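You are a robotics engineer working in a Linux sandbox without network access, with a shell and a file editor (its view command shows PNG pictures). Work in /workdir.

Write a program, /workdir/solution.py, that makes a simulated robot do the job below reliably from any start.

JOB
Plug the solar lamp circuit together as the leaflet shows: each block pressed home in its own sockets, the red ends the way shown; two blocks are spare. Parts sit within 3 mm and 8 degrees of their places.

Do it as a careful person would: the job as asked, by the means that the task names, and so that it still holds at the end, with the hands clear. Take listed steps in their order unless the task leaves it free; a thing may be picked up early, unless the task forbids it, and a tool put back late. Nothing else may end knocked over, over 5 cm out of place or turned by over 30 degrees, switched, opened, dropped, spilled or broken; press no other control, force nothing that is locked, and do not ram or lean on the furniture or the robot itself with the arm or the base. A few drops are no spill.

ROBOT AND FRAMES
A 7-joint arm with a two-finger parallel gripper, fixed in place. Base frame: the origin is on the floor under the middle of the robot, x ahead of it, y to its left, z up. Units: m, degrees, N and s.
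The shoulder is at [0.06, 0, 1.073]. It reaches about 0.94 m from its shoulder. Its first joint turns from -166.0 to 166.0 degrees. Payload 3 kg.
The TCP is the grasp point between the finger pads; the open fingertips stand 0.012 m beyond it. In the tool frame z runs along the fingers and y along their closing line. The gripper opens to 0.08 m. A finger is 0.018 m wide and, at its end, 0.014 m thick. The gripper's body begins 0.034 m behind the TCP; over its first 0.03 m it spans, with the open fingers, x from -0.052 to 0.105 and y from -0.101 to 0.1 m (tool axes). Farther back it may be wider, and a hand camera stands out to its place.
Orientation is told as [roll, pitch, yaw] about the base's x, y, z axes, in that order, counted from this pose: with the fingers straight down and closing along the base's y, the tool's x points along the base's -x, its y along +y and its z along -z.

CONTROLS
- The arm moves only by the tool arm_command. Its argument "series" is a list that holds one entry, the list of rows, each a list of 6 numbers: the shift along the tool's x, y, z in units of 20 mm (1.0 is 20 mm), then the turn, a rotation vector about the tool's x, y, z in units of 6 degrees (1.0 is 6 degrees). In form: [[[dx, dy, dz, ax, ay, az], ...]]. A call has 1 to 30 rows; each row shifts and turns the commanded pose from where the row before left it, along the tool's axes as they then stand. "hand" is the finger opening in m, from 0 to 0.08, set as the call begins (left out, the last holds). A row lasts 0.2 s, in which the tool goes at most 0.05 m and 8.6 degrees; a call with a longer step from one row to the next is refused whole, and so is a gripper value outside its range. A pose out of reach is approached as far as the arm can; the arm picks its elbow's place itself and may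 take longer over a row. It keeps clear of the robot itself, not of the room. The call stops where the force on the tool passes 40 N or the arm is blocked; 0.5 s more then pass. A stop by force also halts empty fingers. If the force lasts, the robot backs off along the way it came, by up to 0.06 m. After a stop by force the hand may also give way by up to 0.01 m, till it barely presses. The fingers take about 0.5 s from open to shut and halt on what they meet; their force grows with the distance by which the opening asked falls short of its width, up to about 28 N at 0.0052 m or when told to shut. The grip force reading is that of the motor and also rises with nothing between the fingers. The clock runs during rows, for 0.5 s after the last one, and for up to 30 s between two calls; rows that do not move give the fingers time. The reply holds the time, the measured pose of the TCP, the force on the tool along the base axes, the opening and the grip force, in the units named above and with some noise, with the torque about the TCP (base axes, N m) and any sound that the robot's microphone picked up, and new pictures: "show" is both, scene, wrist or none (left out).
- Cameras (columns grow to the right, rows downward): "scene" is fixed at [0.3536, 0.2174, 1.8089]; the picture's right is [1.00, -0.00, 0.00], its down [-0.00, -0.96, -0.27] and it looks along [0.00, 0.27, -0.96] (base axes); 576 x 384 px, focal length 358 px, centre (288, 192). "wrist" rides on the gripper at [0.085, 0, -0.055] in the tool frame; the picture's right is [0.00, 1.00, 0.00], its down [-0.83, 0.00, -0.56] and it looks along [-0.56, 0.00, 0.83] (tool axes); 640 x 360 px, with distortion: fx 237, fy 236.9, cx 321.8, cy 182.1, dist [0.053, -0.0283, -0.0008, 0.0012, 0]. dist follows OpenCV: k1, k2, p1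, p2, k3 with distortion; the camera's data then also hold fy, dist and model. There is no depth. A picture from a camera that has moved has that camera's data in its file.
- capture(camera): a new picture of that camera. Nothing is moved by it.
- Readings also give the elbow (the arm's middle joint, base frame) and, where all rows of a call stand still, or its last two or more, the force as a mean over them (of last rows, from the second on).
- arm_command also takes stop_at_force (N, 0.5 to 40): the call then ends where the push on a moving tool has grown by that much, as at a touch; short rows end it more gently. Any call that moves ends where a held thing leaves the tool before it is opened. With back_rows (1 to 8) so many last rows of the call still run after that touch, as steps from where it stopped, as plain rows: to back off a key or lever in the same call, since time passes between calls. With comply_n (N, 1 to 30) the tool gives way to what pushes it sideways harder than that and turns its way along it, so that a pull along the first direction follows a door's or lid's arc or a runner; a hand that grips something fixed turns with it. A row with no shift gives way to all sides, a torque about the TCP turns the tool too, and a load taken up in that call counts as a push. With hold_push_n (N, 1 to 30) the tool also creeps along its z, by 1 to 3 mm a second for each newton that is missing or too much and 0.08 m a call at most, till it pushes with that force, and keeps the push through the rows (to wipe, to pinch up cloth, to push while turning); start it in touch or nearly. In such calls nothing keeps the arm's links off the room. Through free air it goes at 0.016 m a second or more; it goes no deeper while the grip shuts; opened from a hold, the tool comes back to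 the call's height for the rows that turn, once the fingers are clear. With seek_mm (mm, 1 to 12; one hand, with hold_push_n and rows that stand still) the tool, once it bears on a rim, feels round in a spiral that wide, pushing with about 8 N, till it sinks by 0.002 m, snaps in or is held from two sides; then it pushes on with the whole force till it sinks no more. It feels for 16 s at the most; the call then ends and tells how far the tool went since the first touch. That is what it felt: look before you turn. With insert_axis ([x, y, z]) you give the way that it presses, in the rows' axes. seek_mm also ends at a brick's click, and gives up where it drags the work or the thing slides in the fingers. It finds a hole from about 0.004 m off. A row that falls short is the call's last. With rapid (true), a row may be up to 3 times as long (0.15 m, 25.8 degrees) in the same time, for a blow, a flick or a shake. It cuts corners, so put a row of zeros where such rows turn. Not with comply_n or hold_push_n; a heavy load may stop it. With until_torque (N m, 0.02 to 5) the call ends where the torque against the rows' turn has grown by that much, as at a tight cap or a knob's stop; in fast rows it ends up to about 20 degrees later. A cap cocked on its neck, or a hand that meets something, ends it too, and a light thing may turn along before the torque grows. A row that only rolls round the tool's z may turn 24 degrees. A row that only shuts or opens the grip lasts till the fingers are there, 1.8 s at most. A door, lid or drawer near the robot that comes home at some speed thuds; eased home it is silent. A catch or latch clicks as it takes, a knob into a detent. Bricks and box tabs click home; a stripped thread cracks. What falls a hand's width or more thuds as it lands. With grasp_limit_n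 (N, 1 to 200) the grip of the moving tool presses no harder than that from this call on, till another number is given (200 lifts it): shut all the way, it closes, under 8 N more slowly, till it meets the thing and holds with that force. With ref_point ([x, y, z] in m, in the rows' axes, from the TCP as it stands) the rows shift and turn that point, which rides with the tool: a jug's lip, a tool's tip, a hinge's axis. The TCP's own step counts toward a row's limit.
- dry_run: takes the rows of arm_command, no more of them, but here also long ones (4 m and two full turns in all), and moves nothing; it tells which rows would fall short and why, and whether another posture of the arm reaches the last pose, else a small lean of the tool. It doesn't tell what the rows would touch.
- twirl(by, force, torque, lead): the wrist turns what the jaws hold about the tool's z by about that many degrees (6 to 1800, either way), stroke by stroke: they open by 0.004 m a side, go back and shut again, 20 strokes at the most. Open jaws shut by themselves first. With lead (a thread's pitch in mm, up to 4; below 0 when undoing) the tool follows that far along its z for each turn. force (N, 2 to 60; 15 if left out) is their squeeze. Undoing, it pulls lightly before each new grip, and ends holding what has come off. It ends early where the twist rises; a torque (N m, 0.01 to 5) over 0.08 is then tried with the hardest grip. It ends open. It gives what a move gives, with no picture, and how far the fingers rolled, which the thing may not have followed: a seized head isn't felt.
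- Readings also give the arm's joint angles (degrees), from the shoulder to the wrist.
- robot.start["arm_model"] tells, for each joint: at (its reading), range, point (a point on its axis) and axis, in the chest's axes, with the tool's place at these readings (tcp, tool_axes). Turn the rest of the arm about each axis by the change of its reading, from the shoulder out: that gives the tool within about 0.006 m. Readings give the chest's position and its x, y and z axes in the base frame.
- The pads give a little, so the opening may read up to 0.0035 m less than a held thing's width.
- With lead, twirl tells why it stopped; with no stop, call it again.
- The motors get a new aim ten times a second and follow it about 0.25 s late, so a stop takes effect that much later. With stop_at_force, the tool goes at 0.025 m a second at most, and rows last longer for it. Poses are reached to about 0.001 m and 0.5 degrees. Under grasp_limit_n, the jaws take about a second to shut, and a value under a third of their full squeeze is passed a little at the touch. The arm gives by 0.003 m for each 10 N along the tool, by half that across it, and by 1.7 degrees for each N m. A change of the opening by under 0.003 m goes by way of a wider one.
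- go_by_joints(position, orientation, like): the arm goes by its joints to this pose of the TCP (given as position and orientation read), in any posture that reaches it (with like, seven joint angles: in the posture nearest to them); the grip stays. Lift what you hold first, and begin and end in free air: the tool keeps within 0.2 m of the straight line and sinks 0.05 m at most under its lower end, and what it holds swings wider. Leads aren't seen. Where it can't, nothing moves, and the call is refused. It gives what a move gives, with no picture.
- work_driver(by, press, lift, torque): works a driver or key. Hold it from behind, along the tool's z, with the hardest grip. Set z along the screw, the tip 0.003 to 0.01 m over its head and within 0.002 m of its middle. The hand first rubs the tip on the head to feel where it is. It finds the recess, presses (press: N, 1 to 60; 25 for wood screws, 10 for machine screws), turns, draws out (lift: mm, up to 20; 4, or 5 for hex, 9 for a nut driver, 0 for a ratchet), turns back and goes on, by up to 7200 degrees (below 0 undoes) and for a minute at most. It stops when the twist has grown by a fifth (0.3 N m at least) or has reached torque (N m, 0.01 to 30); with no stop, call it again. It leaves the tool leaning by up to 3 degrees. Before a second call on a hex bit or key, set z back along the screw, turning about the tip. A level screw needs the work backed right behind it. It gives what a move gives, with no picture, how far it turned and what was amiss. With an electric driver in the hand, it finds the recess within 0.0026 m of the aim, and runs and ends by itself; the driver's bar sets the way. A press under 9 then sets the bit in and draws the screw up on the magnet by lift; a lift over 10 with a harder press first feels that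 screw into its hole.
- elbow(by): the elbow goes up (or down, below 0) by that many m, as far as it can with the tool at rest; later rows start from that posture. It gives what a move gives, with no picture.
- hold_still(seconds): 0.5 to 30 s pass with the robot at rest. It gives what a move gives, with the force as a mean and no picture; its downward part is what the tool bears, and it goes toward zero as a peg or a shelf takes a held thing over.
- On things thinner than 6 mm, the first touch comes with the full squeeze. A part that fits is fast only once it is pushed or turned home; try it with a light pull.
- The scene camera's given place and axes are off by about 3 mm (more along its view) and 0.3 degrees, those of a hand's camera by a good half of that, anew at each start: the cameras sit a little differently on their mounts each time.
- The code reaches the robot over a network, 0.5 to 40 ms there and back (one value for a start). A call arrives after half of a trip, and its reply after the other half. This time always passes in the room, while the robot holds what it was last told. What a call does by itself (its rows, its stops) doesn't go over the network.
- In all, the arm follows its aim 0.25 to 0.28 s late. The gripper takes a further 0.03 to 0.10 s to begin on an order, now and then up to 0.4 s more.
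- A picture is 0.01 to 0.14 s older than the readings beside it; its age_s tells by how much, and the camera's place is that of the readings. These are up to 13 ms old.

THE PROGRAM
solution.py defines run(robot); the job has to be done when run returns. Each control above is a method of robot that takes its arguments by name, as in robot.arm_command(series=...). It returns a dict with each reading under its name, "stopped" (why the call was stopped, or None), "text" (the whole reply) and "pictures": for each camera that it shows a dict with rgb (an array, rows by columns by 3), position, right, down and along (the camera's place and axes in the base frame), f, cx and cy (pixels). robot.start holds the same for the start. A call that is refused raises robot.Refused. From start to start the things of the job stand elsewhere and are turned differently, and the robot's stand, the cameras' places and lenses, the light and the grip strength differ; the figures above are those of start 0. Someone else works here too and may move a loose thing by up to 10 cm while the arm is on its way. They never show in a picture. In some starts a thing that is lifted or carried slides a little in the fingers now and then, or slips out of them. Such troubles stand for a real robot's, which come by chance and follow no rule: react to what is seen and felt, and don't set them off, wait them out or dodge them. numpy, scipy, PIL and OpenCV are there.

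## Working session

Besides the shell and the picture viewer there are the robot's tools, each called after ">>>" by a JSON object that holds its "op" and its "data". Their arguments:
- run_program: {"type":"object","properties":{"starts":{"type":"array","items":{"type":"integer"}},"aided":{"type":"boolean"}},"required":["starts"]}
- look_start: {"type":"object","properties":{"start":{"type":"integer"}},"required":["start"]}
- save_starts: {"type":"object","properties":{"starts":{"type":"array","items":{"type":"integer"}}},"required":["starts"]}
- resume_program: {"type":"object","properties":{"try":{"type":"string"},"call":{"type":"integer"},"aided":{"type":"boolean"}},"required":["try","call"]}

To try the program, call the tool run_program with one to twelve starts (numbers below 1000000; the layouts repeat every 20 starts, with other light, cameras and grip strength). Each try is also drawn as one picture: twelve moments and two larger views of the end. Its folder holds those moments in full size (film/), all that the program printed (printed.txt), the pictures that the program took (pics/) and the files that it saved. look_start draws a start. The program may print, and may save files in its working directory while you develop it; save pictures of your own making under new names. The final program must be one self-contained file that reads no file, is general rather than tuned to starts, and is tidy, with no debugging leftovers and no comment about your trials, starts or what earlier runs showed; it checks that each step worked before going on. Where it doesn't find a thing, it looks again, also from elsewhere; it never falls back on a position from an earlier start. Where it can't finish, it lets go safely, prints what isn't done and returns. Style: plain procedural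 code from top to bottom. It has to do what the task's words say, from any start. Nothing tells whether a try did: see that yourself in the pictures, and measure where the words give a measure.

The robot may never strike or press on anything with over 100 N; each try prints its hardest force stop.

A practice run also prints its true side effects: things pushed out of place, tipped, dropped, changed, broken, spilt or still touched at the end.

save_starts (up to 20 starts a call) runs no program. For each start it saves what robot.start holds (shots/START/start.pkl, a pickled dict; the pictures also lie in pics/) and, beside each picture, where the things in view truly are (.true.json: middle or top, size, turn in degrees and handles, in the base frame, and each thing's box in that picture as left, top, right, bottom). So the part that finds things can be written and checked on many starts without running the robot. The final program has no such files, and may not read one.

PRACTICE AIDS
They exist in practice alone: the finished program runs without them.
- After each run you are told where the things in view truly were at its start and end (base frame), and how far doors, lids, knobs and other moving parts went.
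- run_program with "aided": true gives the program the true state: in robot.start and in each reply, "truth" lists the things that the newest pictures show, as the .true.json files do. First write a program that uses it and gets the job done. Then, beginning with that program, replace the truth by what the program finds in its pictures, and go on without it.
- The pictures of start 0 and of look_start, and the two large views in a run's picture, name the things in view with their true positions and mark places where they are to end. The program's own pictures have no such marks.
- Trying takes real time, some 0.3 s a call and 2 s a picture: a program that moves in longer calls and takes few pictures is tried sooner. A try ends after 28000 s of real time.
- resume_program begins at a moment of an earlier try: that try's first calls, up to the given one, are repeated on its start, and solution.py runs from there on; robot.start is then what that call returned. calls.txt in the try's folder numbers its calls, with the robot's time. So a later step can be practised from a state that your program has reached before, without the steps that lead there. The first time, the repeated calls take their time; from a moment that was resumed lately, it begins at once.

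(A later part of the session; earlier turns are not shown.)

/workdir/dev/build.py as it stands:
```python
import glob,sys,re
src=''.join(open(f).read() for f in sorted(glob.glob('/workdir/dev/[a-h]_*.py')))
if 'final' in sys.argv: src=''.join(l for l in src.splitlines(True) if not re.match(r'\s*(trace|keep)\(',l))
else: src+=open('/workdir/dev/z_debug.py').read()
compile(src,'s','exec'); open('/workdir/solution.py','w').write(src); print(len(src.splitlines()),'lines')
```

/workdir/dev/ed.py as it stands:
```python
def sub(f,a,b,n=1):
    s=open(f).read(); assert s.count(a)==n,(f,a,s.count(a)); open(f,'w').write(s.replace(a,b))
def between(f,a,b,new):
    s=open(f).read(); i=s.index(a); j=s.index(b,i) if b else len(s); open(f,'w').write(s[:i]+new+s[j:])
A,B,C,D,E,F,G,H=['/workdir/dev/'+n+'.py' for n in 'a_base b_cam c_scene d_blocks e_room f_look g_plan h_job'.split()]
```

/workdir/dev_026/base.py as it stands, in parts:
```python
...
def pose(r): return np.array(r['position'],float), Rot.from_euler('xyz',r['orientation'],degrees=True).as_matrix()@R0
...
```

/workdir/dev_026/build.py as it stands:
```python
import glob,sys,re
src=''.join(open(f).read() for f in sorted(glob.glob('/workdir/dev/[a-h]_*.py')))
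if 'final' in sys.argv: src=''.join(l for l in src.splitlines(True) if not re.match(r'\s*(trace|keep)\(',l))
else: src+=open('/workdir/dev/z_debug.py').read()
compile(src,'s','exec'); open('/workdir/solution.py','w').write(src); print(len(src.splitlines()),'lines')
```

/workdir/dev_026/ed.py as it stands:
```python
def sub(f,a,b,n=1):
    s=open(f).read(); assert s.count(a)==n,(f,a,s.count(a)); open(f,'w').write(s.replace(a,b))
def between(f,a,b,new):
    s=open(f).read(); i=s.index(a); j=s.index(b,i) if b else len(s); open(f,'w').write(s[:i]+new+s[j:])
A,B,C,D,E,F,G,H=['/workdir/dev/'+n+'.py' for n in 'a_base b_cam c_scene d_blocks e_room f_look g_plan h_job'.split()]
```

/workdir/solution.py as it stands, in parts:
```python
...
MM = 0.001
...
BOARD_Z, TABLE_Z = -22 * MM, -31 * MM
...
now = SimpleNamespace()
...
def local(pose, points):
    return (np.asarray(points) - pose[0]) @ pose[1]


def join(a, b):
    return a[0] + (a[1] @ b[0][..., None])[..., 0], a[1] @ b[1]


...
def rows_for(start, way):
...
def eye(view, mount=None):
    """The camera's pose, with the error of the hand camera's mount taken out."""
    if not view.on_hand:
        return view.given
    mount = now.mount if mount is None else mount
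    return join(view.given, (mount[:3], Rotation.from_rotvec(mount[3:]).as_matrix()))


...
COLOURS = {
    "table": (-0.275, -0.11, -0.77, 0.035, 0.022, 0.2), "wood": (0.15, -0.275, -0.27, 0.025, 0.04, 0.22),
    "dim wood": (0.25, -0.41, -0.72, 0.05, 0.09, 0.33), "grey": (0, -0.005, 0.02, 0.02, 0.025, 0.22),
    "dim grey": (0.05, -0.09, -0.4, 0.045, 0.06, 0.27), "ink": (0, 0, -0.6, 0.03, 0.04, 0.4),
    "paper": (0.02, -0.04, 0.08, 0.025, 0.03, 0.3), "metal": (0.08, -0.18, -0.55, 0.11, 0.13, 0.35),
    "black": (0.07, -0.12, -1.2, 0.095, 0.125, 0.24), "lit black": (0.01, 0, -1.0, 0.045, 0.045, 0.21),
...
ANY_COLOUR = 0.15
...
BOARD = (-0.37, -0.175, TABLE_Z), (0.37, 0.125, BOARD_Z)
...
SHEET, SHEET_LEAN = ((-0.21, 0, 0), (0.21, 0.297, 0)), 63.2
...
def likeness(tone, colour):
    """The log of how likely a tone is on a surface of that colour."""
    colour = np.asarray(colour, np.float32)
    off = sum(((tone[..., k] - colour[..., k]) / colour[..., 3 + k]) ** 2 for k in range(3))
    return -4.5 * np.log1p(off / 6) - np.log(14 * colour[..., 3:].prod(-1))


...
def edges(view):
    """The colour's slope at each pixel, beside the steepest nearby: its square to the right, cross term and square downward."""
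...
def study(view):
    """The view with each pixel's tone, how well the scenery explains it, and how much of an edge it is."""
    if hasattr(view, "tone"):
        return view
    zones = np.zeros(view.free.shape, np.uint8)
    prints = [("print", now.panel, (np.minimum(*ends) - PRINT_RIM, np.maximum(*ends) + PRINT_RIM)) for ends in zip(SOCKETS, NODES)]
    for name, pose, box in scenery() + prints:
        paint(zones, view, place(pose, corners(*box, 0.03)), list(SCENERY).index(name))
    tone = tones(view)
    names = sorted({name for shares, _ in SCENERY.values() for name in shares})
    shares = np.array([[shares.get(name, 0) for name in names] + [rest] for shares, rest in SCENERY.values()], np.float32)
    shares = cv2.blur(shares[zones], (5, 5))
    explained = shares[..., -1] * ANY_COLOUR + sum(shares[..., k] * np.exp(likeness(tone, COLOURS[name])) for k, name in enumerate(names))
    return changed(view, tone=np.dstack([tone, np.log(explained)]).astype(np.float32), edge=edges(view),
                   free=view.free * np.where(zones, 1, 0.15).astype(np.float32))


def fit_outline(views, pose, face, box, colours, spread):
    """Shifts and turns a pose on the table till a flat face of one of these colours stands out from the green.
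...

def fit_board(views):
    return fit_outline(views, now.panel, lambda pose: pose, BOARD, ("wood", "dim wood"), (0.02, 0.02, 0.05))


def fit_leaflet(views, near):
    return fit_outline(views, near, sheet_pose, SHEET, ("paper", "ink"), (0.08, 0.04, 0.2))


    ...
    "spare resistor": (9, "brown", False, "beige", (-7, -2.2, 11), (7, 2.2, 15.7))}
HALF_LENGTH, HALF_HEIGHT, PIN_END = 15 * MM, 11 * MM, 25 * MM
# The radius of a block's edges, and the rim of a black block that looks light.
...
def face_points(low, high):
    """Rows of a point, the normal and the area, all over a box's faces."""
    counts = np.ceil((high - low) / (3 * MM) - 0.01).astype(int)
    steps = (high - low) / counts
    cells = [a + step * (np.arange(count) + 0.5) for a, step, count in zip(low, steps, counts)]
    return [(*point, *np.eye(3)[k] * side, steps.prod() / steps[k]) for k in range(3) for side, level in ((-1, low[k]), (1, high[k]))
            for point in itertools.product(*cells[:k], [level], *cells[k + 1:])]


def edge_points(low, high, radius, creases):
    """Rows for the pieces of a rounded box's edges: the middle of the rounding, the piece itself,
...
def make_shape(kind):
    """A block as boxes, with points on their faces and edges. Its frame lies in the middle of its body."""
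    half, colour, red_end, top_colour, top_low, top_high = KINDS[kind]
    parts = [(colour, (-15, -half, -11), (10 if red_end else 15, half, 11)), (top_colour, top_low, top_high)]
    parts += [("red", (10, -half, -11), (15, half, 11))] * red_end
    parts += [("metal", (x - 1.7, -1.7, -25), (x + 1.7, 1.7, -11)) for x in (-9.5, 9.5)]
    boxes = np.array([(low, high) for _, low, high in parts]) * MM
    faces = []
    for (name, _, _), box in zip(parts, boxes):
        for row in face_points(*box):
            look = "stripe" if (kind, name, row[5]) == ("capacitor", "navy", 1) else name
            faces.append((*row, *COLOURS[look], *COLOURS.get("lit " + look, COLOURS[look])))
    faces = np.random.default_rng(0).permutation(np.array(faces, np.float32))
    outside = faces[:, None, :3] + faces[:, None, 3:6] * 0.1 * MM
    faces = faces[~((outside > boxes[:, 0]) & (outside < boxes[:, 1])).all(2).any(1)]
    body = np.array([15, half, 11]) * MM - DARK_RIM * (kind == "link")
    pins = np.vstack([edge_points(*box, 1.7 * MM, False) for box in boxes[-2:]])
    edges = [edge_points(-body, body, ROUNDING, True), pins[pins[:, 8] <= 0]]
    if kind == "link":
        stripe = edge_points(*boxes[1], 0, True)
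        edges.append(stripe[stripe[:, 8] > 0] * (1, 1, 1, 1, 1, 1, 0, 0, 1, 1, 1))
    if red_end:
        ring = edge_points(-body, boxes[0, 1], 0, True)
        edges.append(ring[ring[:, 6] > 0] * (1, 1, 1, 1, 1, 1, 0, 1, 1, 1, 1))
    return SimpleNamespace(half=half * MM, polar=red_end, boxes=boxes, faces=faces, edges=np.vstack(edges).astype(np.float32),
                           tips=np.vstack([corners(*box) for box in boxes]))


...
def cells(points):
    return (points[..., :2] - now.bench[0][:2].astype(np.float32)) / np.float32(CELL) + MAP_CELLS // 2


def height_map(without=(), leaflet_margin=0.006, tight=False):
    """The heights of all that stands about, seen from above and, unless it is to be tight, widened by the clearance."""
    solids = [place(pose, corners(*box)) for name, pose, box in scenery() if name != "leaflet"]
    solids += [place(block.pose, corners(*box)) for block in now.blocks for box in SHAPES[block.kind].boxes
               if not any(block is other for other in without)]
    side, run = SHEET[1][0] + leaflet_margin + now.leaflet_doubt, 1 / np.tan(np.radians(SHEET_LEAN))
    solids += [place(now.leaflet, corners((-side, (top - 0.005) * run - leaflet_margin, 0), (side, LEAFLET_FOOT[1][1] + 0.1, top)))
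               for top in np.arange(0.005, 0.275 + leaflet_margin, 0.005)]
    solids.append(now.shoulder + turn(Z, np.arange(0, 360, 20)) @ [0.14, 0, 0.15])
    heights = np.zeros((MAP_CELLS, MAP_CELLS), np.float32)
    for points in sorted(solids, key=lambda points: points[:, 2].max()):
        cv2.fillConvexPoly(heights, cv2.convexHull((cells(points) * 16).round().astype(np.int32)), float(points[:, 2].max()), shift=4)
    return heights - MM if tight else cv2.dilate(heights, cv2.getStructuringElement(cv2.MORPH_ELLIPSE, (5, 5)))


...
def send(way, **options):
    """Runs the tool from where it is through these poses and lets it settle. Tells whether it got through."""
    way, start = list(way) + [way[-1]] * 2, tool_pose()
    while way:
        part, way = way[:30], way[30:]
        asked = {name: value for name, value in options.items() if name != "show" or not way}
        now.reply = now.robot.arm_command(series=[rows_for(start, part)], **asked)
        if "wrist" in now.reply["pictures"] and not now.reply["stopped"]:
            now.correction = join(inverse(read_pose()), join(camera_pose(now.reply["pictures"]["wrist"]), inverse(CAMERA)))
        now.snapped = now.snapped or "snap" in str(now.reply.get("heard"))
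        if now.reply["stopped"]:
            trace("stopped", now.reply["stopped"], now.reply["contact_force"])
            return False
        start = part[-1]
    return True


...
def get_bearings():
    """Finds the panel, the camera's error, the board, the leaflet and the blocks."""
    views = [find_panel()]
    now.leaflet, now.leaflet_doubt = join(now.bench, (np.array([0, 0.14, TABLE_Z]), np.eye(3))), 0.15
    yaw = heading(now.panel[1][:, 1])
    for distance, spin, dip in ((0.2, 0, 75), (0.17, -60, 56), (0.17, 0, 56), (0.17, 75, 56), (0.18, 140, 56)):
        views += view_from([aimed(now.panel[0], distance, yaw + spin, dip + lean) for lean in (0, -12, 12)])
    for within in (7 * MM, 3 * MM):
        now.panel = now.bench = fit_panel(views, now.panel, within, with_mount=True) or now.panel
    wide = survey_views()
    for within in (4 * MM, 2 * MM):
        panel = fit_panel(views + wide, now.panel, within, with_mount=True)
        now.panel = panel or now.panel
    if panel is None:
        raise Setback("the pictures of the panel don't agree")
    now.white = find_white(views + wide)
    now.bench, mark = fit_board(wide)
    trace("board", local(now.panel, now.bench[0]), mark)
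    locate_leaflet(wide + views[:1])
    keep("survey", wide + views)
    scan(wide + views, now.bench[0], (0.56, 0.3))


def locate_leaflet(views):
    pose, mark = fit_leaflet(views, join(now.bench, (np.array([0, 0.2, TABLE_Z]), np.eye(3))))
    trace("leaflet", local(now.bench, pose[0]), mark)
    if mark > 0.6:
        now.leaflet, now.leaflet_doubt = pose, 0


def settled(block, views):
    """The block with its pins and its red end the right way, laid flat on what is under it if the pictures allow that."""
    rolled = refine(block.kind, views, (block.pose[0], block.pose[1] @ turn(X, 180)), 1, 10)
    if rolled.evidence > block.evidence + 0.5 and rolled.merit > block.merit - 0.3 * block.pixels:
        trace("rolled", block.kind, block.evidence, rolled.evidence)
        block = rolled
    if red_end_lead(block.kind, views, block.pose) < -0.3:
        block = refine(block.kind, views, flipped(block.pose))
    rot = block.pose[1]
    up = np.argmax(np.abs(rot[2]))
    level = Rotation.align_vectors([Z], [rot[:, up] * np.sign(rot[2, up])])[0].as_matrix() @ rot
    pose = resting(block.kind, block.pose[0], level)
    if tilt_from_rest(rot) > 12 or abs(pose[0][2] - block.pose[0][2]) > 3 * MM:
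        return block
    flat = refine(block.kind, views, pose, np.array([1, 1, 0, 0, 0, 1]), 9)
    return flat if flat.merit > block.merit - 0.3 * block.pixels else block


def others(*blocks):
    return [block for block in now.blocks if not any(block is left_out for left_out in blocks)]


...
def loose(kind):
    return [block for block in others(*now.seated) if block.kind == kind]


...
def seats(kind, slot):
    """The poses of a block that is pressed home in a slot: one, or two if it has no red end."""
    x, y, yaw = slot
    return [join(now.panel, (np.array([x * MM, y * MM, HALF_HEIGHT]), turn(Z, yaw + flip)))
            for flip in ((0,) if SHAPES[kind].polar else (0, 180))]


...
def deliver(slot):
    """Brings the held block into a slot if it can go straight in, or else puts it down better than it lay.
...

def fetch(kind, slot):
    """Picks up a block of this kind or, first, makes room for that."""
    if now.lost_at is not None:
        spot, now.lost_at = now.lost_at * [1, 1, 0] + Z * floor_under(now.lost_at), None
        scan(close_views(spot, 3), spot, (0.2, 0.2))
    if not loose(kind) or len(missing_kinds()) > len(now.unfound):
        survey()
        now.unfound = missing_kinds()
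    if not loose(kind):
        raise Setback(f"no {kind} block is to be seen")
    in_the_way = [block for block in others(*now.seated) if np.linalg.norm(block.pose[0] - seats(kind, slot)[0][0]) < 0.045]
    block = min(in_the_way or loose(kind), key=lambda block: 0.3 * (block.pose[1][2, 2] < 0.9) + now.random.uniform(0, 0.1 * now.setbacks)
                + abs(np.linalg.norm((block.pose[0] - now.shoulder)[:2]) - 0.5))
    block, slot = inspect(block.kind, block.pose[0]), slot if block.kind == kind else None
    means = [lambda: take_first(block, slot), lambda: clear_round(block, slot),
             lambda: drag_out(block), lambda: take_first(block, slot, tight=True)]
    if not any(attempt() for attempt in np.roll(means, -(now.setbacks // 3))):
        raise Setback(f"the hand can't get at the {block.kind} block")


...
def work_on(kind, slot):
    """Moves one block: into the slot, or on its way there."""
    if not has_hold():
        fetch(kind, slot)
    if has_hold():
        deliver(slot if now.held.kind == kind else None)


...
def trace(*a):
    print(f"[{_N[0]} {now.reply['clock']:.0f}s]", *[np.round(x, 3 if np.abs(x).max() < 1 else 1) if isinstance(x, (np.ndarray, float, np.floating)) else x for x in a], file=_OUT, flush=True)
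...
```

```bash
cd /workdir; grep -h "\] board" runs/02[5-9]*/log.txt | awk '{print $NF}' | sort -n | sed -n '1p;2p;3p;$p'; grep -h "\] leaflet" runs/02[5-9]*/log.txt | awk '{print $NF}' | sort -n | sed -n '1p;2p;3p;$p'
cp -r dev dev_030 2>/dev/null; rm -f dev_030/*.pkl
cat > /tmp/e.py <<'EOF'
exec(open('/workdir/dev/ed.py').read())
sub(H,'''def fetch(kind, slot):
''','''def in_the_way(kind, slot):
    """The loose blocks that lie on or by a slot."""
    return [block for block in others(*now.seated) if np.linalg.norm(block.pose[0] - seats(kind, slot)[0][0]) < 0.045]


def fetch(kind, slot):
''')
sub(H,'''    in_the_way = [block for block in others(*now.seated) if np.linalg.norm(block.pose[0] - seats(kind, slot)[0][0]) < 0.045]
    block = min(in_the_way or loose(kind), key=lambda block: 0.3 * (block.pose[1][2, 2] < 0.9) + now.random.uniform(0, 0.1 * now.setbacks)
                + abs(np.linalg.norm((block.pose[0] - now.shoulder)[:2]) - 0.5))
''','''    block = min(in_the_way(kind, slot) or loose(kind), key=trouble_with)
''')
sub(H,'''def in_the_way(kind, slot):''','''def trouble_with(block):
    """How awkward a block is to fetch. After setbacks, chance has a say."""
    off_reach = abs(np.linalg.norm((block.pose[0] - now.shoulder)[:2]) - 0.5)
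    return off_reach + 0.3 * (block.pose[1][2, 2] < 0.9) + now.random.uniform(0, 0.1 * now.setbacks)


def in_the_way(kind, slot):''')
sub(H,'''        deliver(slot if now.held.kind == kind else None)''','''        deliver(slot if now.held.kind == kind and not in_the_way(kind, slot) else None)''')
sub(E,'''        now.reply = now.robot.arm_command(series=[rows_for(start, part)], **asked)
''','''        try:
            now.reply = now.robot.arm_command(series=[rows_for(start, part)], **asked)
        except now.robot.Refused as refusal:
            print("A move was refused:", refusal)
            return False
''')
EOF
python3 /tmp/e.py
cat > dev/lint.py <<'EOF'
import ast,sys,re,collections,builtins
src=open('/workdir/solution.py').read(); tree=ast.parse(src)
loads=collections.Counter(n.id for n in ast.walk(tree) if isinstance(n,ast.Name) and isinstance(n.ctx,ast.Load))
top=set()
for n in tree.body:
    if isinstance(n,(ast.FunctionDef,ast.ClassDef)): top.add(n.name)
    elif isinstance(n,(ast.Import,ast.ImportFrom)): top|={(a.asname or a.name) for a in n.names}
    else: top|={x.id for x in ast.walk(n) if isinstance(x,ast.Name) and isinstance(x.ctx,ast.Store)}
print('unused top:',[t for t in top if not loads[t]])
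for f in ast.walk(tree):
    if isinstance(f,ast.FunctionDef):
        st={x.id for x in ast.walk(f) if isinstance(x,ast.Name) and isinstance(x.ctx,ast.Store)}|{a.arg for x in ast.walk(f) if isinstance(x,ast.arguments) for a in x.args+x.kwonlyargs+[v for v in (x.vararg,x.kwarg) if v]}
        st|={x.name for x in ast.walk(f) if isinstance(x,(ast.FunctionDef,ast.ExceptHandler)) and x is not f and x.name}
        ld={x.id for x in ast.walk(f) if isinstance(x,ast.Name) and isinstance(x.ctx,ast.Load)}
        un=[s for s in st-ld if s!='_']
        if un: print('unused in',f.name,un)
        if f in tree.body:
            ud=[s for s in ld-st-top if not hasattr(builtins,s)]
            if ud: print('undefined in',f.name,ud)
            sh=[s for s in st&top]
            if sh: print('shadow in',f.name,sh)
attrs=collections.Counter(n.attr for n in ast.walk(tree) if isinstance(n,ast.Attribute) and isinstance(n.ctx,ast.Load))
kw={k.arg for n in ast.walk(tree) if isinstance(n,ast.Call) and (getattr(n.func,'id','') in('SimpleNamespace','changed') or getattr(n.func,'attr','')=='update') for k in n.keywords if k.arg}
kw|={n.attr for n in ast.walk(tree) if isinstance(n,ast.Attribute) and isinstance(n.ctx,ast.Store)}
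print('fields never read:',[k for k in kw if not attrs[k]])
print('long lines:',[(i+1,len(l)) for i,l in enumerate(src.splitlines()) if len(l)>135])
print('words:',re.findall(r'(?i)\b(trace|keep\(|debug|trial|pickle|open\(|start \d|layout|truth)\w*',src))
EOF
python3 dev/build.py final && python3 dev/lint.py
```

```text
0.9
0.905
0.907
0.946
0.815
0.817
0.834
0.985
1798 lines
unused top: ['PIN_END']
shadow in angle_between ['a']
shadow in join ['a']
shadow in corners ['high', 'a', 'low', 'step']
shadow in reach ['step']
shadow in line ['step', 'a']
shadow in plane_grid ['step', 'x', 'y']
shadow in finger_boxes ['high', 'low']
shadow in match_panel ['step', 'x']
shadow in spot_sockets ['step', 'a']
shadow in fit_panel ['x']
shadow in find_white ['x', 'y']
shadow in fit_outline ['x', 'y']
shadow in face_points ['cells', 'low', 'high', 'a', 'step']
shadow in edge_points ['high', 'low']
shadow in make_shape ['kind', 'x', 'low', 'look', 'edges', 'high']
shadow in colour_match ['kind']
shadow in edge_match ['kind']
shadow in merit ['kind']
shadow in resting ['kind']
shadow in refine ['kind']
shadow in judge ['kind']
shadow in red_end_lead ['kind']
shadow in search ['kind']
shadow in sightings ['kind']
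shadow in height_map ['run']
shadow in slide ['step']
shadow in route ['a']
unused in get_bearings ['mark']
shadow in missing_kinds ['kind']
shadow in discover ['kind']
shadow in inspect ['kind']
shadow in loose ['kind']
shadow in seats ['kind', 'y', 'x']
shadow in into_slot ['kind']
shadow in free_spots ['high', 'x', 'low']
shadow in onto_bench ['kind']
shadow in ways_on ['kind']
shadow in leads_on ['kind']
shadow in see_held ['x']
shadow in plug_in ['kind']
shadow in in_the_way ['kind']
shadow in fetch ['kind']
shadow in steps_left ['kind']
shadow in work_on ['kind']
shadow in assemble ['step']
shadow in run ['kind']
fields never read: []
long lines: [(458, 138), (1029, 137)]
words: []
```

```bash
cd /workdir; cat > /tmp/e.py <<'EOF'
exec(open('/workdir/dev/ed.py').read())
sub(D,'HALF_LENGTH, HALF_HEIGHT, PIN_END = 15 * MM, 11 * MM, 25 * MM','HALF_LENGTH, HALF_HEIGHT = 15 * MM, 11 * MM')
sub(D,'''    cells = [a + step * (np.arange(count) + 0.5) for a, step, count in zip(low, steps, counts)]''','''    marks = [a + step * (np.arange(count) + 0.5) for a, step, count in zip(low, steps, counts)]''')
sub(D,'itertools.product(*cells[:k], [level], *cells[k + 1:])','itertools.product(*marks[:k], [level], *marks[k + 1:])')
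sub(D,'''            look = "stripe" if (kind, name, row[5]) == ("capacitor", "navy", 1) else name
            faces.append((*row, *COLOURS[look], *COLOURS.get("lit " + look, COLOURS[look])))''','''            shade = "stripe" if (kind, name, row[5]) == ("capacitor", "navy", 1) else name
            faces.append((*row, *COLOURS[shade], *COLOURS.get("lit " + shade, COLOURS[shade])))''')
sub(D,'''    edges = [edge_points(-body''','''    lines = [edge_points(-body''')
sub(D,'        edges.append(','        lines.append(',2)
sub(D,'edges=np.vstack(edges)','edges=np.vstack(lines)')
sub(E,'side, run = SHEET','side, slope = SHEET')
sub(E,'(top - 0.005) * run -','(top - 0.005) * slope -')
sub(C,'''    explained = shares[..., -1] * ANY_COLOUR + sum(shares[..., k] * np.exp(likeness(tone, COLOURS[name])) for k, name in enumerate(names))
''','''    explained = sum(shares[..., k] * np.exp(likeness(tone, COLOURS[name])) for k, name in enumerate(names))
    explained = explained + shares[..., -1] * ANY_COLOUR
''')
sub(C,'''def fit_board(views):
    return fit_outline(views, now.panel, lambda pose: pose, BOARD, ("wood", "dim wood"), (0.02, 0.02, 0.05))


def fit_leaflet(views, near):
    return fit_outline(views, near, sheet_pose, SHEET, ("paper", "ink"), (0.08, 0.04, 0.2))
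''','''def locate_board(views):
    pose, mark = fit_outline(views, now.panel, lambda pose: pose, BOARD, ("wood", "dim wood"), (0.02, 0.02, 0.05))
    trace("board", local(now.panel, pose[0]), mark)
    now.bench = pose if mark > 0.6 else now.panel


def locate_leaflet(views):
    near = join(now.bench, (np.array([0, 0.2, TABLE_Z]), np.eye(3)))
    pose, mark = fit_outline(views, near, sheet_pose, SHEET, ("paper", "ink"), (0.08, 0.04, 0.2))
    trace("leaflet", local(now.bench, pose[0]), mark)
    if mark > 0.6:
        now.leaflet, now.leaflet_doubt = pose, 0
''')
sub(F,'''    now.bench, mark = fit_board(wide)
    trace("board", local(now.panel, now.bench[0]), mark)
''','''    locate_board(wide)
''')
between(F,'def locate_leaflet(views):','def settled(','')
EOF
python3 /tmp/e.py; python3 dev/build.py final && python3 dev/lint.py | grep -v shadow; awk 'length>135{print NR": "$0}' solution.py; grep -n "fit_board\|fit_leaflet" dev/*.py | cut -c1-80
```

```text
1797 lines
unused top: ['run']
fields never read: []
long lines: [(1034, 137)]
words: []
1034:     for u, v in ((-0.33, -0.11), (-0.12, -0.11), (0.12, -0.11), (0.33, -0.11), (0.33, 0.12), (0.12, 0.12), (-0.12, 0.12), (-0.33, 0.12)):
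dev/sol_014.py:482:def fit_board(views):
dev/sol_014.py:486:def fit_leaflet(views, near):
dev/sol_014.py:956:    now.bench, mark = fit_board(wide)
dev/sol_014.py:964:    pose, mark = fit_leaflet(views, join(now.bench, (np.array
dev/t_scene.py:5:    t=time.time(); b,q=fit_board(S); t1=time.time()
dev/t_scene.py:6:    l,q2=fit_leaflet(S,join(now.bench,(np.array([0,0.2,TABLE_Z]
```

```bash
cd /workdir; cat > /tmp/e.py <<'EOF'
exec(open('/workdir/dev/ed.py').read())
sub(F,'''    for u, v in ((-0.33, -0.11), (-0.12, -0.11), (0.12, -0.11), (0.33, -0.11), (0.33, 0.12), (0.12, 0.12), (-0.12, 0.12), (-0.33, 0.12)):
''','''    columns = (-0.33, -0.12, 0.12, 0.33)
    for u, v in [(u, -0.11) for u in columns] + [(u, 0.12) for u in reversed(columns)]:
''')
EOF
python3 /tmp/e.py; python3 dev/build.py final && python3 dev/lint.py | grep -v shadow; python3 dev/build.py; cat dev/sm.py
```

```text
1798 lines
unused top: ['run']
fields never read: []
long lines: []
words: []
1863 lines
import sys,re,glob
for pat in sys.argv[1:]:
  for r in sorted(glob.glob(f'/workdir/runs/{pat}*')):
    print('==',r.split('/')[-1]); o=''; last=None; n=0
    for l in open(r+'/log.txt'):
        w=l.split()
        if l==last or len(w)<3: continue
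        last=l
        if w[2] in('SETBACK','CRASH','HEARD','END','gone') or w[2:4]==['no','route'] or (w[2]=='stopped' and 'changed by' not in l and 'sank' not in l and 'snap' not in l):
            n+=1
            if n<20 or w[2]=='END': print(' ',re.sub(' +',' ',l.strip())[:120])
        if w[2]=='grip' and 'False' in w: o+=' p'
        if w[2]=='deliver': o+=' '+w[3][:4]+('S' if 'True' in w else 'R' if re.search(r' 1\.? *\] [\d.]+$',l) else 'L')+'%.0f'%float(w[-1])
        elif w[2]=='short': o+=':%.0f'%float(re.findall(r'\[([^\]]*)\]',l)[1].split()[2])
    print(o[:700])
```

>>> {"op": "run_program", "data": {"starts": [132,133,139,126,124,121,125,134]}}

```text
start 132: the program ran to its end; ended at 1545 s after 800 calls; force stops 1, the hardest at 40 N; side effects: none; picture: runs/031_start132/film.png
truly, at the start (base frame, m): solar block middle [0.132, 0.771, 0.778], turned -134.0 degrees; diode block middle [0.235, 0.502, 0.78], turned -50.0 degrees; capacitor block middle [0.034, 0.782, 0.759], turned -117.0 degrees; fuse block middle [0.704, 0.349, 0.78], turned -159.0 degrees; resistor block middle [0.349, 0.425, 0.78], turned -55.0 degrees; lamp block middle [0.609, 0.493, 0.783], turned 57.0 degrees; link block middle [0.289, 0.641, 0.777], turned -126.0 degrees; link block middle [0.466, 0.407, 0.766], turned 32.0 degrees; link block middle [0.161, 0.74, 0.777], turned 162.0 degrees; link block middle [0.629, 0.313, 0.777], turned 135.0 degrees; link block middle [0.209, 0.547, 0.777], turned -35.0 degrees; link block middle [0.778, 0.453, 0.768], turned -74.0 degrees; spare lamp block middle [0.227, 0.777, 0.785], turned -45.0 degrees
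truly, at the end (base frame, m): solar block middle [0.36, 0.629, 0.786], turned 45.0 degrees; diode block middle [0.403, 0.629, 0.788], turned 135.0 degrees; capacitor block middle [0.403, 0.587, 0.791], turned 45.0 degrees; fuse block middle [0.445, 0.587, 0.788], turned 135.0 degrees; resistor block middle [0.488, 0.502, 0.788], turned -135.0 degrees; lamp block middle [0.445, 0.459, 0.791], turned 45.0 degrees; link block middle [0.36, 0.502, 0.785], turned 135.0 degrees; link block middle [0.36, 0.544, 0.785], turned -135.0 degrees; link block middle [0.403, 0.459, 0.785], turned 135.0 degrees; link block middle [0.318, 0.586, 0.785], turned -135.0 degrees; link block middle [0.318, 0.544, 0.785], turned -45.0 degrees; link block middle [0.488, 0.544, 0.785], turned -45.0 degrees; socket panel middle [0.403, 0.544, 0.77], turned -45.0 degrees; circuit work board middle [0.386, 0.527, 0.762], turned -45.0 degrees; spare lamp block middle [0.227, 0.777, 0.785], turned -45.0 degrees; circuit leaflet middle [0.58, 0.807, 0.883], turned -27.0 degrees
Setback: the arm was stopped on its way
The link block has slipped out.
Setback: the link block didn't slide
Setback: the lift was stopped
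The link block has slipped out.
The link block has slipped out.
Setback: the block was lost
Setback: the solar block has slid in the fingers
Setback: the arm was stopped on its way
The capacitor block has slipped out.
Setback: the lamp block has slid in the fingers
All twelve blocks are plugged in.

start 133: the program ran to its end; ended at 1016 s after 512 calls; force stops 0; side effects: none; picture: runs/031_start133/film.png
truly, at the start (base frame, m): solar block middle [0.024, 0.788, 0.768], turned -109.0 degrees; diode block middle [0.47, 0.372, 0.78], turned -148.0 degrees; capacitor block middle [-0.063, 0.654, 0.765], turned -17.0 degrees; fuse block middle [0.599, 0.404, 0.78], turned 19.0 degrees; resistor block middle [0.327, 0.803, 0.759], turned 53.0 degrees; lamp block middle [0.526, 0.338, 0.783], turned 148.0 degrees; link block middle [0.356, 0.685, 0.777], turned 122.0 degrees; link block middle [0.409, 0.308, 0.777], turned 51.0 degrees; link block middle [0.395, 0.64, 0.777], turned 166.0 degrees; link block middle [0.153, 0.544, 0.777], turned 137.0 degrees; link block middle [0.069, 0.522, 0.757], turned 78.0 degrees; link block middle [0.407, 0.461, 0.777], turned 179.0 degrees
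truly, at the end (base frame, m): solar block middle [0.254, 0.664, 0.786], turned 45.0 degrees; diode block middle [0.296, 0.664, 0.788], turned 135.0 degrees; capacitor block middle [0.297, 0.622, 0.791], turned 45.0 degrees; fuse block middle [0.339, 0.622, 0.788], turned -45.0 degrees; resistor block middle [0.382, 0.537, 0.788], turned -135.0 degrees; lamp block middle [0.339, 0.495, 0.791], turned 45.0 degrees; link block middle [0.254, 0.579, 0.785], turned -135.0 degrees; link block middle [0.212, 0.579, 0.785], turned 135.0 degrees; link block middle [0.212, 0.622, 0.785], turned -135.0 degrees; link block middle [0.254, 0.537, 0.785], turned 135.0 degrees; link block middle [0.382, 0.58, 0.785], turned 135.0 degrees; link block middle [0.297, 0.495, 0.785], turned -45.0 degrees; socket panel middle [0.297, 0.579, 0.77], turned -45.0 degrees; circuit work board middle [0.279, 0.562, 0.762], turned -45.0 degrees; circuit leaflet middle [0.484, 0.816, 0.883], turned -43.0 degrees; spare lamp block middle [0.121, 0.812, 0.785], turned -45.0 degrees
All twelve blocks are plugged in.

start 139: the program ran to its end; ended at 952 s after 491 calls; force stops 0; side effects: none; picture: runs/031_start139/film.png
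truly, at the start (base frame, m): solar block middle [0.22, 0.719, 0.778], turned -106.0 degrees; diode block middle [0.484, 0.513, 0.771], turned 132.0 degrees; capacitor block middle [-0.044, 0.593, 0.766], turned -113.0 degrees; fuse block middle [0.353, 0.237, 0.78], turned -154.0 degrees; resistor block middle [0.104, 0.48, 0.78], turned -133.0 degrees; lamp block middle [0.479, 0.327, 0.768], turned 130.0 degrees; link block middle [0.217, 0.826, 0.765], turned -140.0 degrees; link block middle [0.448, 0.554, 0.768], turned -125.0 degrees; link block middle [-0.064, 0.803, 0.768], turned -20.0 degrees; link block middle [0.453, 0.298, 0.777], turned -74.0 degrees; link block middle [-0.138, 0.728, 0.768], turned -81.0 degrees; link block middle [0.204, 0.375, 0.777], turned -83.0 degrees; spare resistor block middle [0.448, 0.245, 0.782], turned -45.0 degrees; socket panel middle [0.262, 0.544, 0.77], turned -45.0 degrees; circuit work board middle [0.244, 0.527, 0.762], turned -45.0 degrees
truly, at the end (base frame, m): solar block middle [0.219, 0.629, 0.786], turned 45.0 degrees; diode block middle [0.261, 0.629, 0.788], turned 135.0 degrees; capacitor block middle [0.261, 0.586, 0.791], turned 45.0 degrees; fuse block middle [0.304, 0.586, 0.788], turned -45.0 degrees; resistor block middle [0.346, 0.501, 0.788], turned -135.0 degrees; lamp block middle [0.304, 0.459, 0.791], turned 44.0 degrees; link block middle [0.346, 0.544, 0.785], turned 135.0 degrees; link block middle [0.261, 0.459, 0.785], turned -45.0 degrees; link block middle [0.219, 0.544, 0.785], turned -135.0 degrees; link block middle [0.177, 0.544, 0.785], turned -45.0 degrees; link block middle [0.177, 0.586, 0.785], turned -135.0 degrees; link block middle [0.219, 0.501, 0.785], turned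 -45.0 degrees; socket panel middle [0.261, 0.544, 0.77], turned -45.0 degrees; circuit work board middle [0.244, 0.527, 0.762], turned -45.0 degrees; circuit leaflet middle [0.473, 0.745, 0.883], turned -48.0 degrees; spare lamp block middle [0.086, 0.777, 0.785], turned -45.0 degrees
All twelve blocks are plugged in.

start 126: the program ran to its end; ended at 1044 s after 539 calls; force stops 0; side effects: none; picture: runs/031_start126/film.png
truly, at the start (base frame, m): solar block middle [0.134, 0.52, 0.778], turned -47.0 degrees; diode block middle [0.58, 0.226, 0.78], turned -52.0 degrees; capacitor block middle [0.066, 0.751, 0.773], turned -42.0 degrees; fuse block middle [0.381, 0.628, 0.761], turned -163.0 degrees; resistor block middle [0.31, 0.326, 0.78], turned -163.0 degrees; lamp block middle [0.423, 0.32, 0.783], turned -3.0 degrees; link block middle [0.269, 0.644, 0.777], turned 128.0 degrees; link block middle [0.489, 0.257, 0.777], turned -156.0 degrees; link block middle [0.471, 0.506, 0.777], turned -41.0 degrees; link block middle [0.222, 0.399, 0.777], turned 128.0 degrees; link block middle [0.036, 0.558, 0.777], turned 155.0 degrees; link block middle [0.295, 0.222, 0.768], turned -71.0 degrees; socket panel middle [0.332, 0.474, 0.77], turned -45.0 degrees; circuit work board middle [0.315, 0.456, 0.762], turned -45.0 degrees; circuit leaflet middle [0.43, 0.742, 0.883], turned -46.0 degrees; spare lamp block middle [0.156, 0.706, 0.785], turned -45.0 degrees
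truly, at the end (base frame, m): solar block middle [0.289, 0.558, 0.786], turned 45.0 degrees; diode block middle [0.332, 0.558, 0.788], turned 135.0 degrees; capacitor block middle [0.332, 0.516, 0.791], turned 45.0 degrees; fuse block middle [0.374, 0.515, 0.788], turned -45.0 degrees; resistor block middle [0.416, 0.431, 0.788], turned -135.0 degrees; lamp block middle [0.374, 0.388, 0.791], turned 45.0 degrees; link block middle [0.289, 0.473, 0.785], turned 45.0 degrees; link block middle [0.247, 0.473, 0.785], turned 135.0 degrees; link block middle [0.247, 0.516, 0.785], turned 45.0 degrees; link block middle [0.331, 0.388, 0.785], turned 135.0 degrees; link block middle [0.289, 0.431, 0.785], turned 135.0 degrees; link block middle [0.416, 0.473, 0.785], turned -45.0 degrees; socket panel middle [0.332, 0.473, 0.77], turned -45.0 degrees; circuit work board middle [0.315, 0.456, 0.762], turned -45.0 degrees; circuit leaflet middle [0.431, 0.743, 0.883], turned -46.0 degrees; spare lamp block middle [0.156, 0.706, 0.785], turned -45.0 degrees
The fuse block has slipped out.
All twelve blocks are plugged in.

start 124: the program ran to its end; ended at 1017 s after 530 calls; force stops 0; side effects: none; picture: runs/031_start124/film.png
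truly, at the start (base frame, m): solar block middle [0.134, 0.67, 0.778], turned 174.0 degrees; diode block middle [0.427, 0.397, 0.768], turned 54.0 degrees; capacitor block middle [-0.016, 0.614, 0.782], turned -135.0 degrees; fuse block middle [0.518, 0.294, 0.78], turned -92.0 degrees; resistor block middle [-0.053, 0.801, 0.765], turned -50.0 degrees; lamp block middle [0.427, 0.499, 0.783], turned 165.0 degrees; link block middle [0.117, 0.508, 0.777], turned 174.0 degrees; link block middle [0.287, 0.334, 0.777], turned 106.0 degrees; link block middle [0.038, 0.593, 0.777], turned 14.0 degrees; link block middle [0.545, 0.518, 0.757], turned -13.0 degrees; link block middle [0.087, 0.541, 0.777], turned -92.0 degrees; link block middle [0.382, 0.214, 0.777], turned 48.0 degrees; spare resistor block middle [0.448, 0.245, 0.782], turned -45.0 degrees
truly, at the end (base frame, m): solar block middle [0.218, 0.628, 0.786], turned 45.0 degrees; diode block middle [0.261, 0.628, 0.788], turned 135.0 degrees; capacitor block middle [0.261, 0.586, 0.791], turned 45.0 degrees; fuse block middle [0.303, 0.586, 0.788], turned -45.0 degrees; resistor block middle [0.346, 0.501, 0.788], turned -135.0 degrees; lamp block middle [0.304, 0.459, 0.791], turned 45.0 degrees; link block middle [0.176, 0.543, 0.785], turned 135.0 degrees; link block middle [0.176, 0.585, 0.785], turned 45.0 degrees; link block middle [0.261, 0.459, 0.785], turned 135.0 degrees; link block middle [0.346, 0.544, 0.785], turned 135.0 degrees; link block middle [0.219, 0.501, 0.785], turned 135.0 degrees; link block middle [0.218, 0.543, 0.785], turned -135.0 degrees; socket panel middle [0.261, 0.543, 0.77], turned -45.0 degrees; circuit work board middle [0.244, 0.527, 0.762], turned -45.0 degrees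; circuit leaflet middle [0.527, 0.705, 0.883], turned -43.0 degrees; spare lamp block middle [0.086, 0.777, 0.785], turned -45.0 degrees
All twelve blocks are plugged in.

start 121: the program ran to its end; ended at 950 s after 481 calls; force stops 0; side effects: none; picture: runs/031_start121/film.png
truly, at the start (base frame, m): solar block middle [0.016, 0.727, 0.769], turned -74.0 degrees; diode block middle [0.599, 0.548, 0.763], turned 34.0 degrees; capacitor block middle [0.177, 0.785, 0.782], turned 32.0 degrees; fuse block middle [0.303, 0.474, 0.78], turned 172.0 degrees; resistor block middle [0.185, 0.715, 0.78], turned -99.0 degrees; lamp block middle [0.377, 0.398, 0.783], turned 16.0 degrees; link block middle [0.293, 0.767, 0.777], turned -169.0 degrees; link block middle [0.691, 0.339, 0.777], turned 167.0 degrees; link block middle [0.079, 0.663, 0.777], turned -102.0 degrees; link block middle [0.692, 0.454, 0.765], turned -81.0 degrees; link block middle [0.182, 0.582, 0.777], turned 15.0 degrees; link block middle [0.696, 0.397, 0.777], turned 62.0 degrees; spare resistor block middle [0.59, 0.245, 0.782], turned -45.0 degrees
truly, at the end (base frame, m): solar block middle [0.36, 0.629, 0.786], turned 45.0 degrees; diode block middle [0.403, 0.629, 0.788], turned 135.0 degrees; capacitor block middle [0.403, 0.586, 0.791], turned 44.0 degrees; fuse block middle [0.445, 0.586, 0.788], turned -45.0 degrees; resistor block middle [0.488, 0.502, 0.788], turned 45.0 degrees; lamp block middle [0.446, 0.459, 0.791], turned 45.0 degrees; link block middle [0.361, 0.544, 0.785], turned -135.0 degrees; link block middle [0.403, 0.459, 0.785], turned 136.0 degrees; link block middle [0.361, 0.501, 0.785], turned -45.0 degrees; link block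 middle [0.488, 0.544, 0.785], turned 136.0 degrees; link block middle [0.318, 0.544, 0.785], turned 135.0 degrees; link block middle [0.318, 0.586, 0.785], turned 45.0 degrees; socket panel middle [0.403, 0.544, 0.77], turned -45.0 degrees; circuit work board middle [0.385, 0.527, 0.762], turned -45.0 degrees; spare lamp block middle [0.227, 0.777, 0.785], turned -45.0 degrees; circuit leaflet middle [0.691, 0.664, 0.883], turned -40.0 degrees
All twelve blocks are plugged in.

start 125: the program ran to its end; ended at 976 s after 499 calls; force stops 0; side effects: none; picture: runs/031_start125/film.png
truly, at the start (base frame, m): solar block middle [0.31, 0.789, 0.759], turned 68.0 degrees; diode block middle [0.358, 0.644, 0.765], turned -138.0 degrees; capacitor block middle [0.1, 0.523, 0.782], turned 40.0 degrees; fuse block middle [0.45, 0.526, 0.78], turned 134.0 degrees; resistor block middle [0.284, 0.236, 0.759], turned 132.0 degrees; lamp block middle [0.583, 0.321, 0.783], turned -42.0 degrees; link block middle [0.215, 0.361, 0.777], turned 92.0 degrees; link block middle [0.503, 0.26, 0.777], turned -171.0 degrees; link block middle [0.031, 0.72, 0.768], turned -87.0 degrees; link block middle [0.153, 0.426, 0.777], turned 29.0 degrees; link block middle [0.206, 0.67, 0.779], turned -155.0 degrees; link block middle [0.491, 0.319, 0.777], turned 57.0 degrees; spare lamp block middle [0.156, 0.706, 0.785], turned -45.0 degrees
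truly, at the end (base frame, m): solar block middle [0.29, 0.558, 0.786], turned 45.0 degrees; diode block middle [0.332, 0.558, 0.788], turned 135.0 degrees; capacitor block middle [0.332, 0.515, 0.791], turned 44.0 degrees; fuse block middle [0.375, 0.515, 0.788], turned 135.0 degrees; resistor block middle [0.417, 0.43, 0.788], turned 44.0 degrees; lamp block middle [0.374, 0.388, 0.791], turned 45.0 degrees; link block middle [0.247, 0.516, 0.785], turned 45.0 degrees; link block middle [0.247, 0.473, 0.785], turned 135.0 degrees; link block middle [0.417, 0.473, 0.785], turned 135.0 degrees; link block middle [0.332, 0.388, 0.785], turned 135.0 degrees; link block middle [0.29, 0.473, 0.785], turned 44.0 degrees; link block middle [0.289, 0.431, 0.785], turned 135.0 degrees; socket panel middle [0.332, 0.473, 0.77], turned -45.0 degrees; circuit work board middle [0.315, 0.456, 0.762], turned -45.0 degrees; circuit leaflet middle [0.583, 0.597, 0.883], turned -41.0 degrees; spare lamp block middle [0.156, 0.706, 0.785], turned -45.0 degrees
All twelve blocks are plugged in.

start 134: the program ran to its end; ended at 847 s after 434 calls; force stops 0; side effects: none; picture: runs/031_start134/film.png
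truly, at the start (base frame, m): solar block middle [0.189, 0.446, 0.778], turned -177.0 degrees; diode block middle [0.578, 0.314, 0.78], turned -99.0 degrees; capacitor block middle [0.284, 0.641, 0.782], turned 105.0 degrees; fuse block middle [0.531, 0.224, 0.78], turned -53.0 degrees; resistor block middle [0.12, 0.526, 0.78], turned -93.0 degrees; lamp block middle [0.265, 0.247, 0.759], turned -160.0 degrees; link block middle [0.066, 0.555, 0.777], turned 160.0 degrees; link block middle [0.464, 0.328, 0.777], turned 152.0 degrees; link block middle [-0.005, 0.629, 0.777], turned -163.0 degrees; link block middle [0.63, 0.284, 0.777], turned -169.0 degrees; link block middle [0.074, 0.683, 0.777], turned -76.0 degrees; link block middle [0.274, 0.332, 0.777], turned -52.0 degrees; spare resistor block middle [0.519, 0.174, 0.782], turned -45.0 degrees; socket panel middle [0.332, 0.474, 0.77], turned -45.0 degrees; circuit work board middle [0.315, 0.456, 0.762], turned -45.0 degrees
truly, at the end (base frame, m): solar block middle [0.289, 0.558, 0.786], turned 45.0 degrees; diode block middle [0.332, 0.558, 0.788], turned 135.0 degrees; capacitor block middle [0.332, 0.515, 0.791], turned 45.0 degrees; fuse block middle [0.374, 0.515, 0.788], turned -45.0 degrees; resistor block middle [0.416, 0.43, 0.788], turned -135.0 degrees; lamp block middle [0.374, 0.388, 0.791], turned 45.0 degrees; link block middle [0.289, 0.43, 0.785], turned 135.0 degrees; link block middle [0.247, 0.473, 0.785], turned 135.0 degrees; link block middle [0.247, 0.515, 0.785], turned 45.0 degrees; link block middle [0.289, 0.473, 0.785], turned -135.0 degrees; link block middle [0.417, 0.473, 0.785], turned -45.0 degrees; link block middle [0.332, 0.388, 0.785], turned -45.0 degrees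; socket panel middle [0.332, 0.473, 0.77], turned -45.0 degrees; circuit work board middle [0.315, 0.456, 0.762], turned -45.0 degrees; circuit leaflet middle [0.498, 0.726, 0.883], turned -44.0 degrees; spare lamp block middle [0.156, 0.706, 0.785], turned -45.0 degrees
All twelve blocks are plugged in.
```

```bash
cd /workdir; python3 dev/sm.py 031; grep -n "stopped" runs/031_start132/log.txt | grep -v "changed by\|short" | cut -c1-330
```

```text
== 031_start121
  [481 950s] END cpu 126 left 0
 linkS1:12:0 linkS1:0 linkS0:-0 linkS0:12:0 linkS9:-0 p linkL0:0 linkS65:-1 p diodL18:-2 diodR64:0 diodS1:0 solaS0:1 fuseS1:0 capaS6:0 lampS1:0 resiS0:1
== 031_start124
  [530 1017s] END cpu 135 left 0
 linkS0:11:0 linkS0:14:0 linkS1:12:-0 linkS0:0 linkS5:-0 p linkL10:0 linkR60:12:-2 linkS1:13:0 p diodL0:-0 diodR65:-0 diodS0:-0 solaS6:0 fuseS0:0 capaS0:1 lampS1:0 resiL11:-2 resiS40:12:-0
== 031_start125
  [499 976s] END cpu 125 left 0
 linkS0:-0 linkS0:12:0 linkS1:-0 linkS5:1 linkS3:0 linkS0:0 p diodL15:-1 diodS65:0 p solaL30:0 solaR64:9:-4 solaS1:0 fuseS5:13:0 capaS1:0 lampS1:-0 resiL10:-1 resiS35:0
== 031_start126
  [539 1044s] END cpu 137 left 0
 linkS1:0 linkS1:12:-0 linkS1:-0 linkS1:1 linkS1:0 linkL50:-1 linkS60:1 diodS0:1 solaS0:1 p p fuseL5:0 fuseR40:2 fuseS0:1 capaS0:1 lampS1:13:1 resiS1:13:1
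== 031_start132
  [76 163s] stopped stopped in row 10: the held thing left the tool; the commanded pose is now the measured one [-4.2, 1.5
  [76 163s] SETBACK the arm was stopped on its way
  [164 336s] stopped stopped in row 4: the force on the tool passed its limit at 40 N (the readings are from after the sto
  [173 348s] SETBACK the link block didn't slide
  [335 660s] stopped stopped in row 7: the held thing left the tool; the commanded pose is now the measured one [-0.2, 0.0
  [335 660s] SETBACK the lift was stopped
  [363 708s] stopped stopped in row 1: the held thing left the tool; the commanded pose is now the measured one [0.2, 0.2,
  [364 710s] SETBACK the block was lost
  [606 1197s] SETBACK the solar block has slid in the fingers
  [666 1304s] stopped stopped in row 12: the held thing left the tool; the commanded pose is now the measured one [0.2, -0
  [666 1304s] SETBACK the arm was stopped on its way
  [748 1453s] SETBACK the lamp block has slid in the fingers
  [800 1545s] END cpu 212 left 0
 linkS1:0 linkS0 linkS5:0 linkS1:-0 p linkL30:-0 linkR40:10:-4 linkS1:0 linkL6:1 p linkL5 p linkL0:-0 linkL55:1 linkS35:-0 linkL25:0 linkL54:0 linkR46:-0 linkS0:0 diodS10:0 solaS1 solaS1:-0 fuseS1:-0 capaL0 capaR40:-0 capaS1:-1 lampS0 lampS1:0 resiS0:-0
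== 031_start133
  [512 1016s] END cpu 131 left 0
 linkS1:0 linkS1:-0 linkS1:1 linkS0:0 linkR11:-1 linkS1:-0 linkS35:0 diodS0:0 p solaL0:-0 solaR64:-0 solaS1:0 fuseS0:0 capaS25:12:0 lampS1:1 p resiL20:-1 resiR64:9:-4 resiS0:0
== 031_start134
  [434 847s] END cpu 118 left 0
 linkS0:0 linkS0:0 linkS6:0 linkS0:0 linkS1:12:0 linkS0:0 diodS10:0 solaS0:0 fuseS10:0 capaS5:13:1 lampL10:0 lampR69:0 lampS2:0 resiS1:1
== 031_start139
  [491 952s] END cpu 126 left 0
 linkS5:-0 linkS1:-0 linkS4:-0 linkS0:0 linkS21:15:1 linkL25:0 linkR65:4:-4 linkS1:0 diodS1:0 solaS1:1 fuseS9:0 capaL2:0 capaR69:0 capaS1:12:0 lampS64:-1 resiS0:0
67:[76 163s] stopped stopped in row 10: the held thing left the tool; the commanded pose is now the measured one [-4.2, 1.5, 0.1]
68:[76 163s] SETBACK the arm was stopped on its way
121:[164 336s] stopped stopped in row 4: the force on the tool passed its limit at 40 N (the readings are from after the stop); the commanded pose is now the measured one [0.0, 0.1, 0.4]
122:[164 336s] dragged [ 4.8  3.  -0.4] [0.  0.1 0.4] stopped in row 4: the force on the tool passed its limit at 40 N (the readings are from after the stop); the commanded pose is now the measured one
162:[260 520s] stopped stopped in row 3: it sank and bears again, or is held from two sides; the commanded pose is now the measured one [-0.6, 0.1, 1.5]
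209:[335 660s] stopped stopped in row 7: the held thing left the tool; the commanded pose is now the measured one [-0.2, 0.0, 0.5]
210:[335 660s] SETBACK the lift was stopped
224:[363 708s] stopped stopped in row 1: the held thing left the tool; the commanded pose is now the measured one [0.2, 0.2, 0.3]
418:[666 1304s] stopped stopped in row 12: the held thing left the tool; the commanded pose is now the measured one [0.2, -0.2, -1.0]
419:[666 1304s] SETBACK the arm was stopped on its way
```

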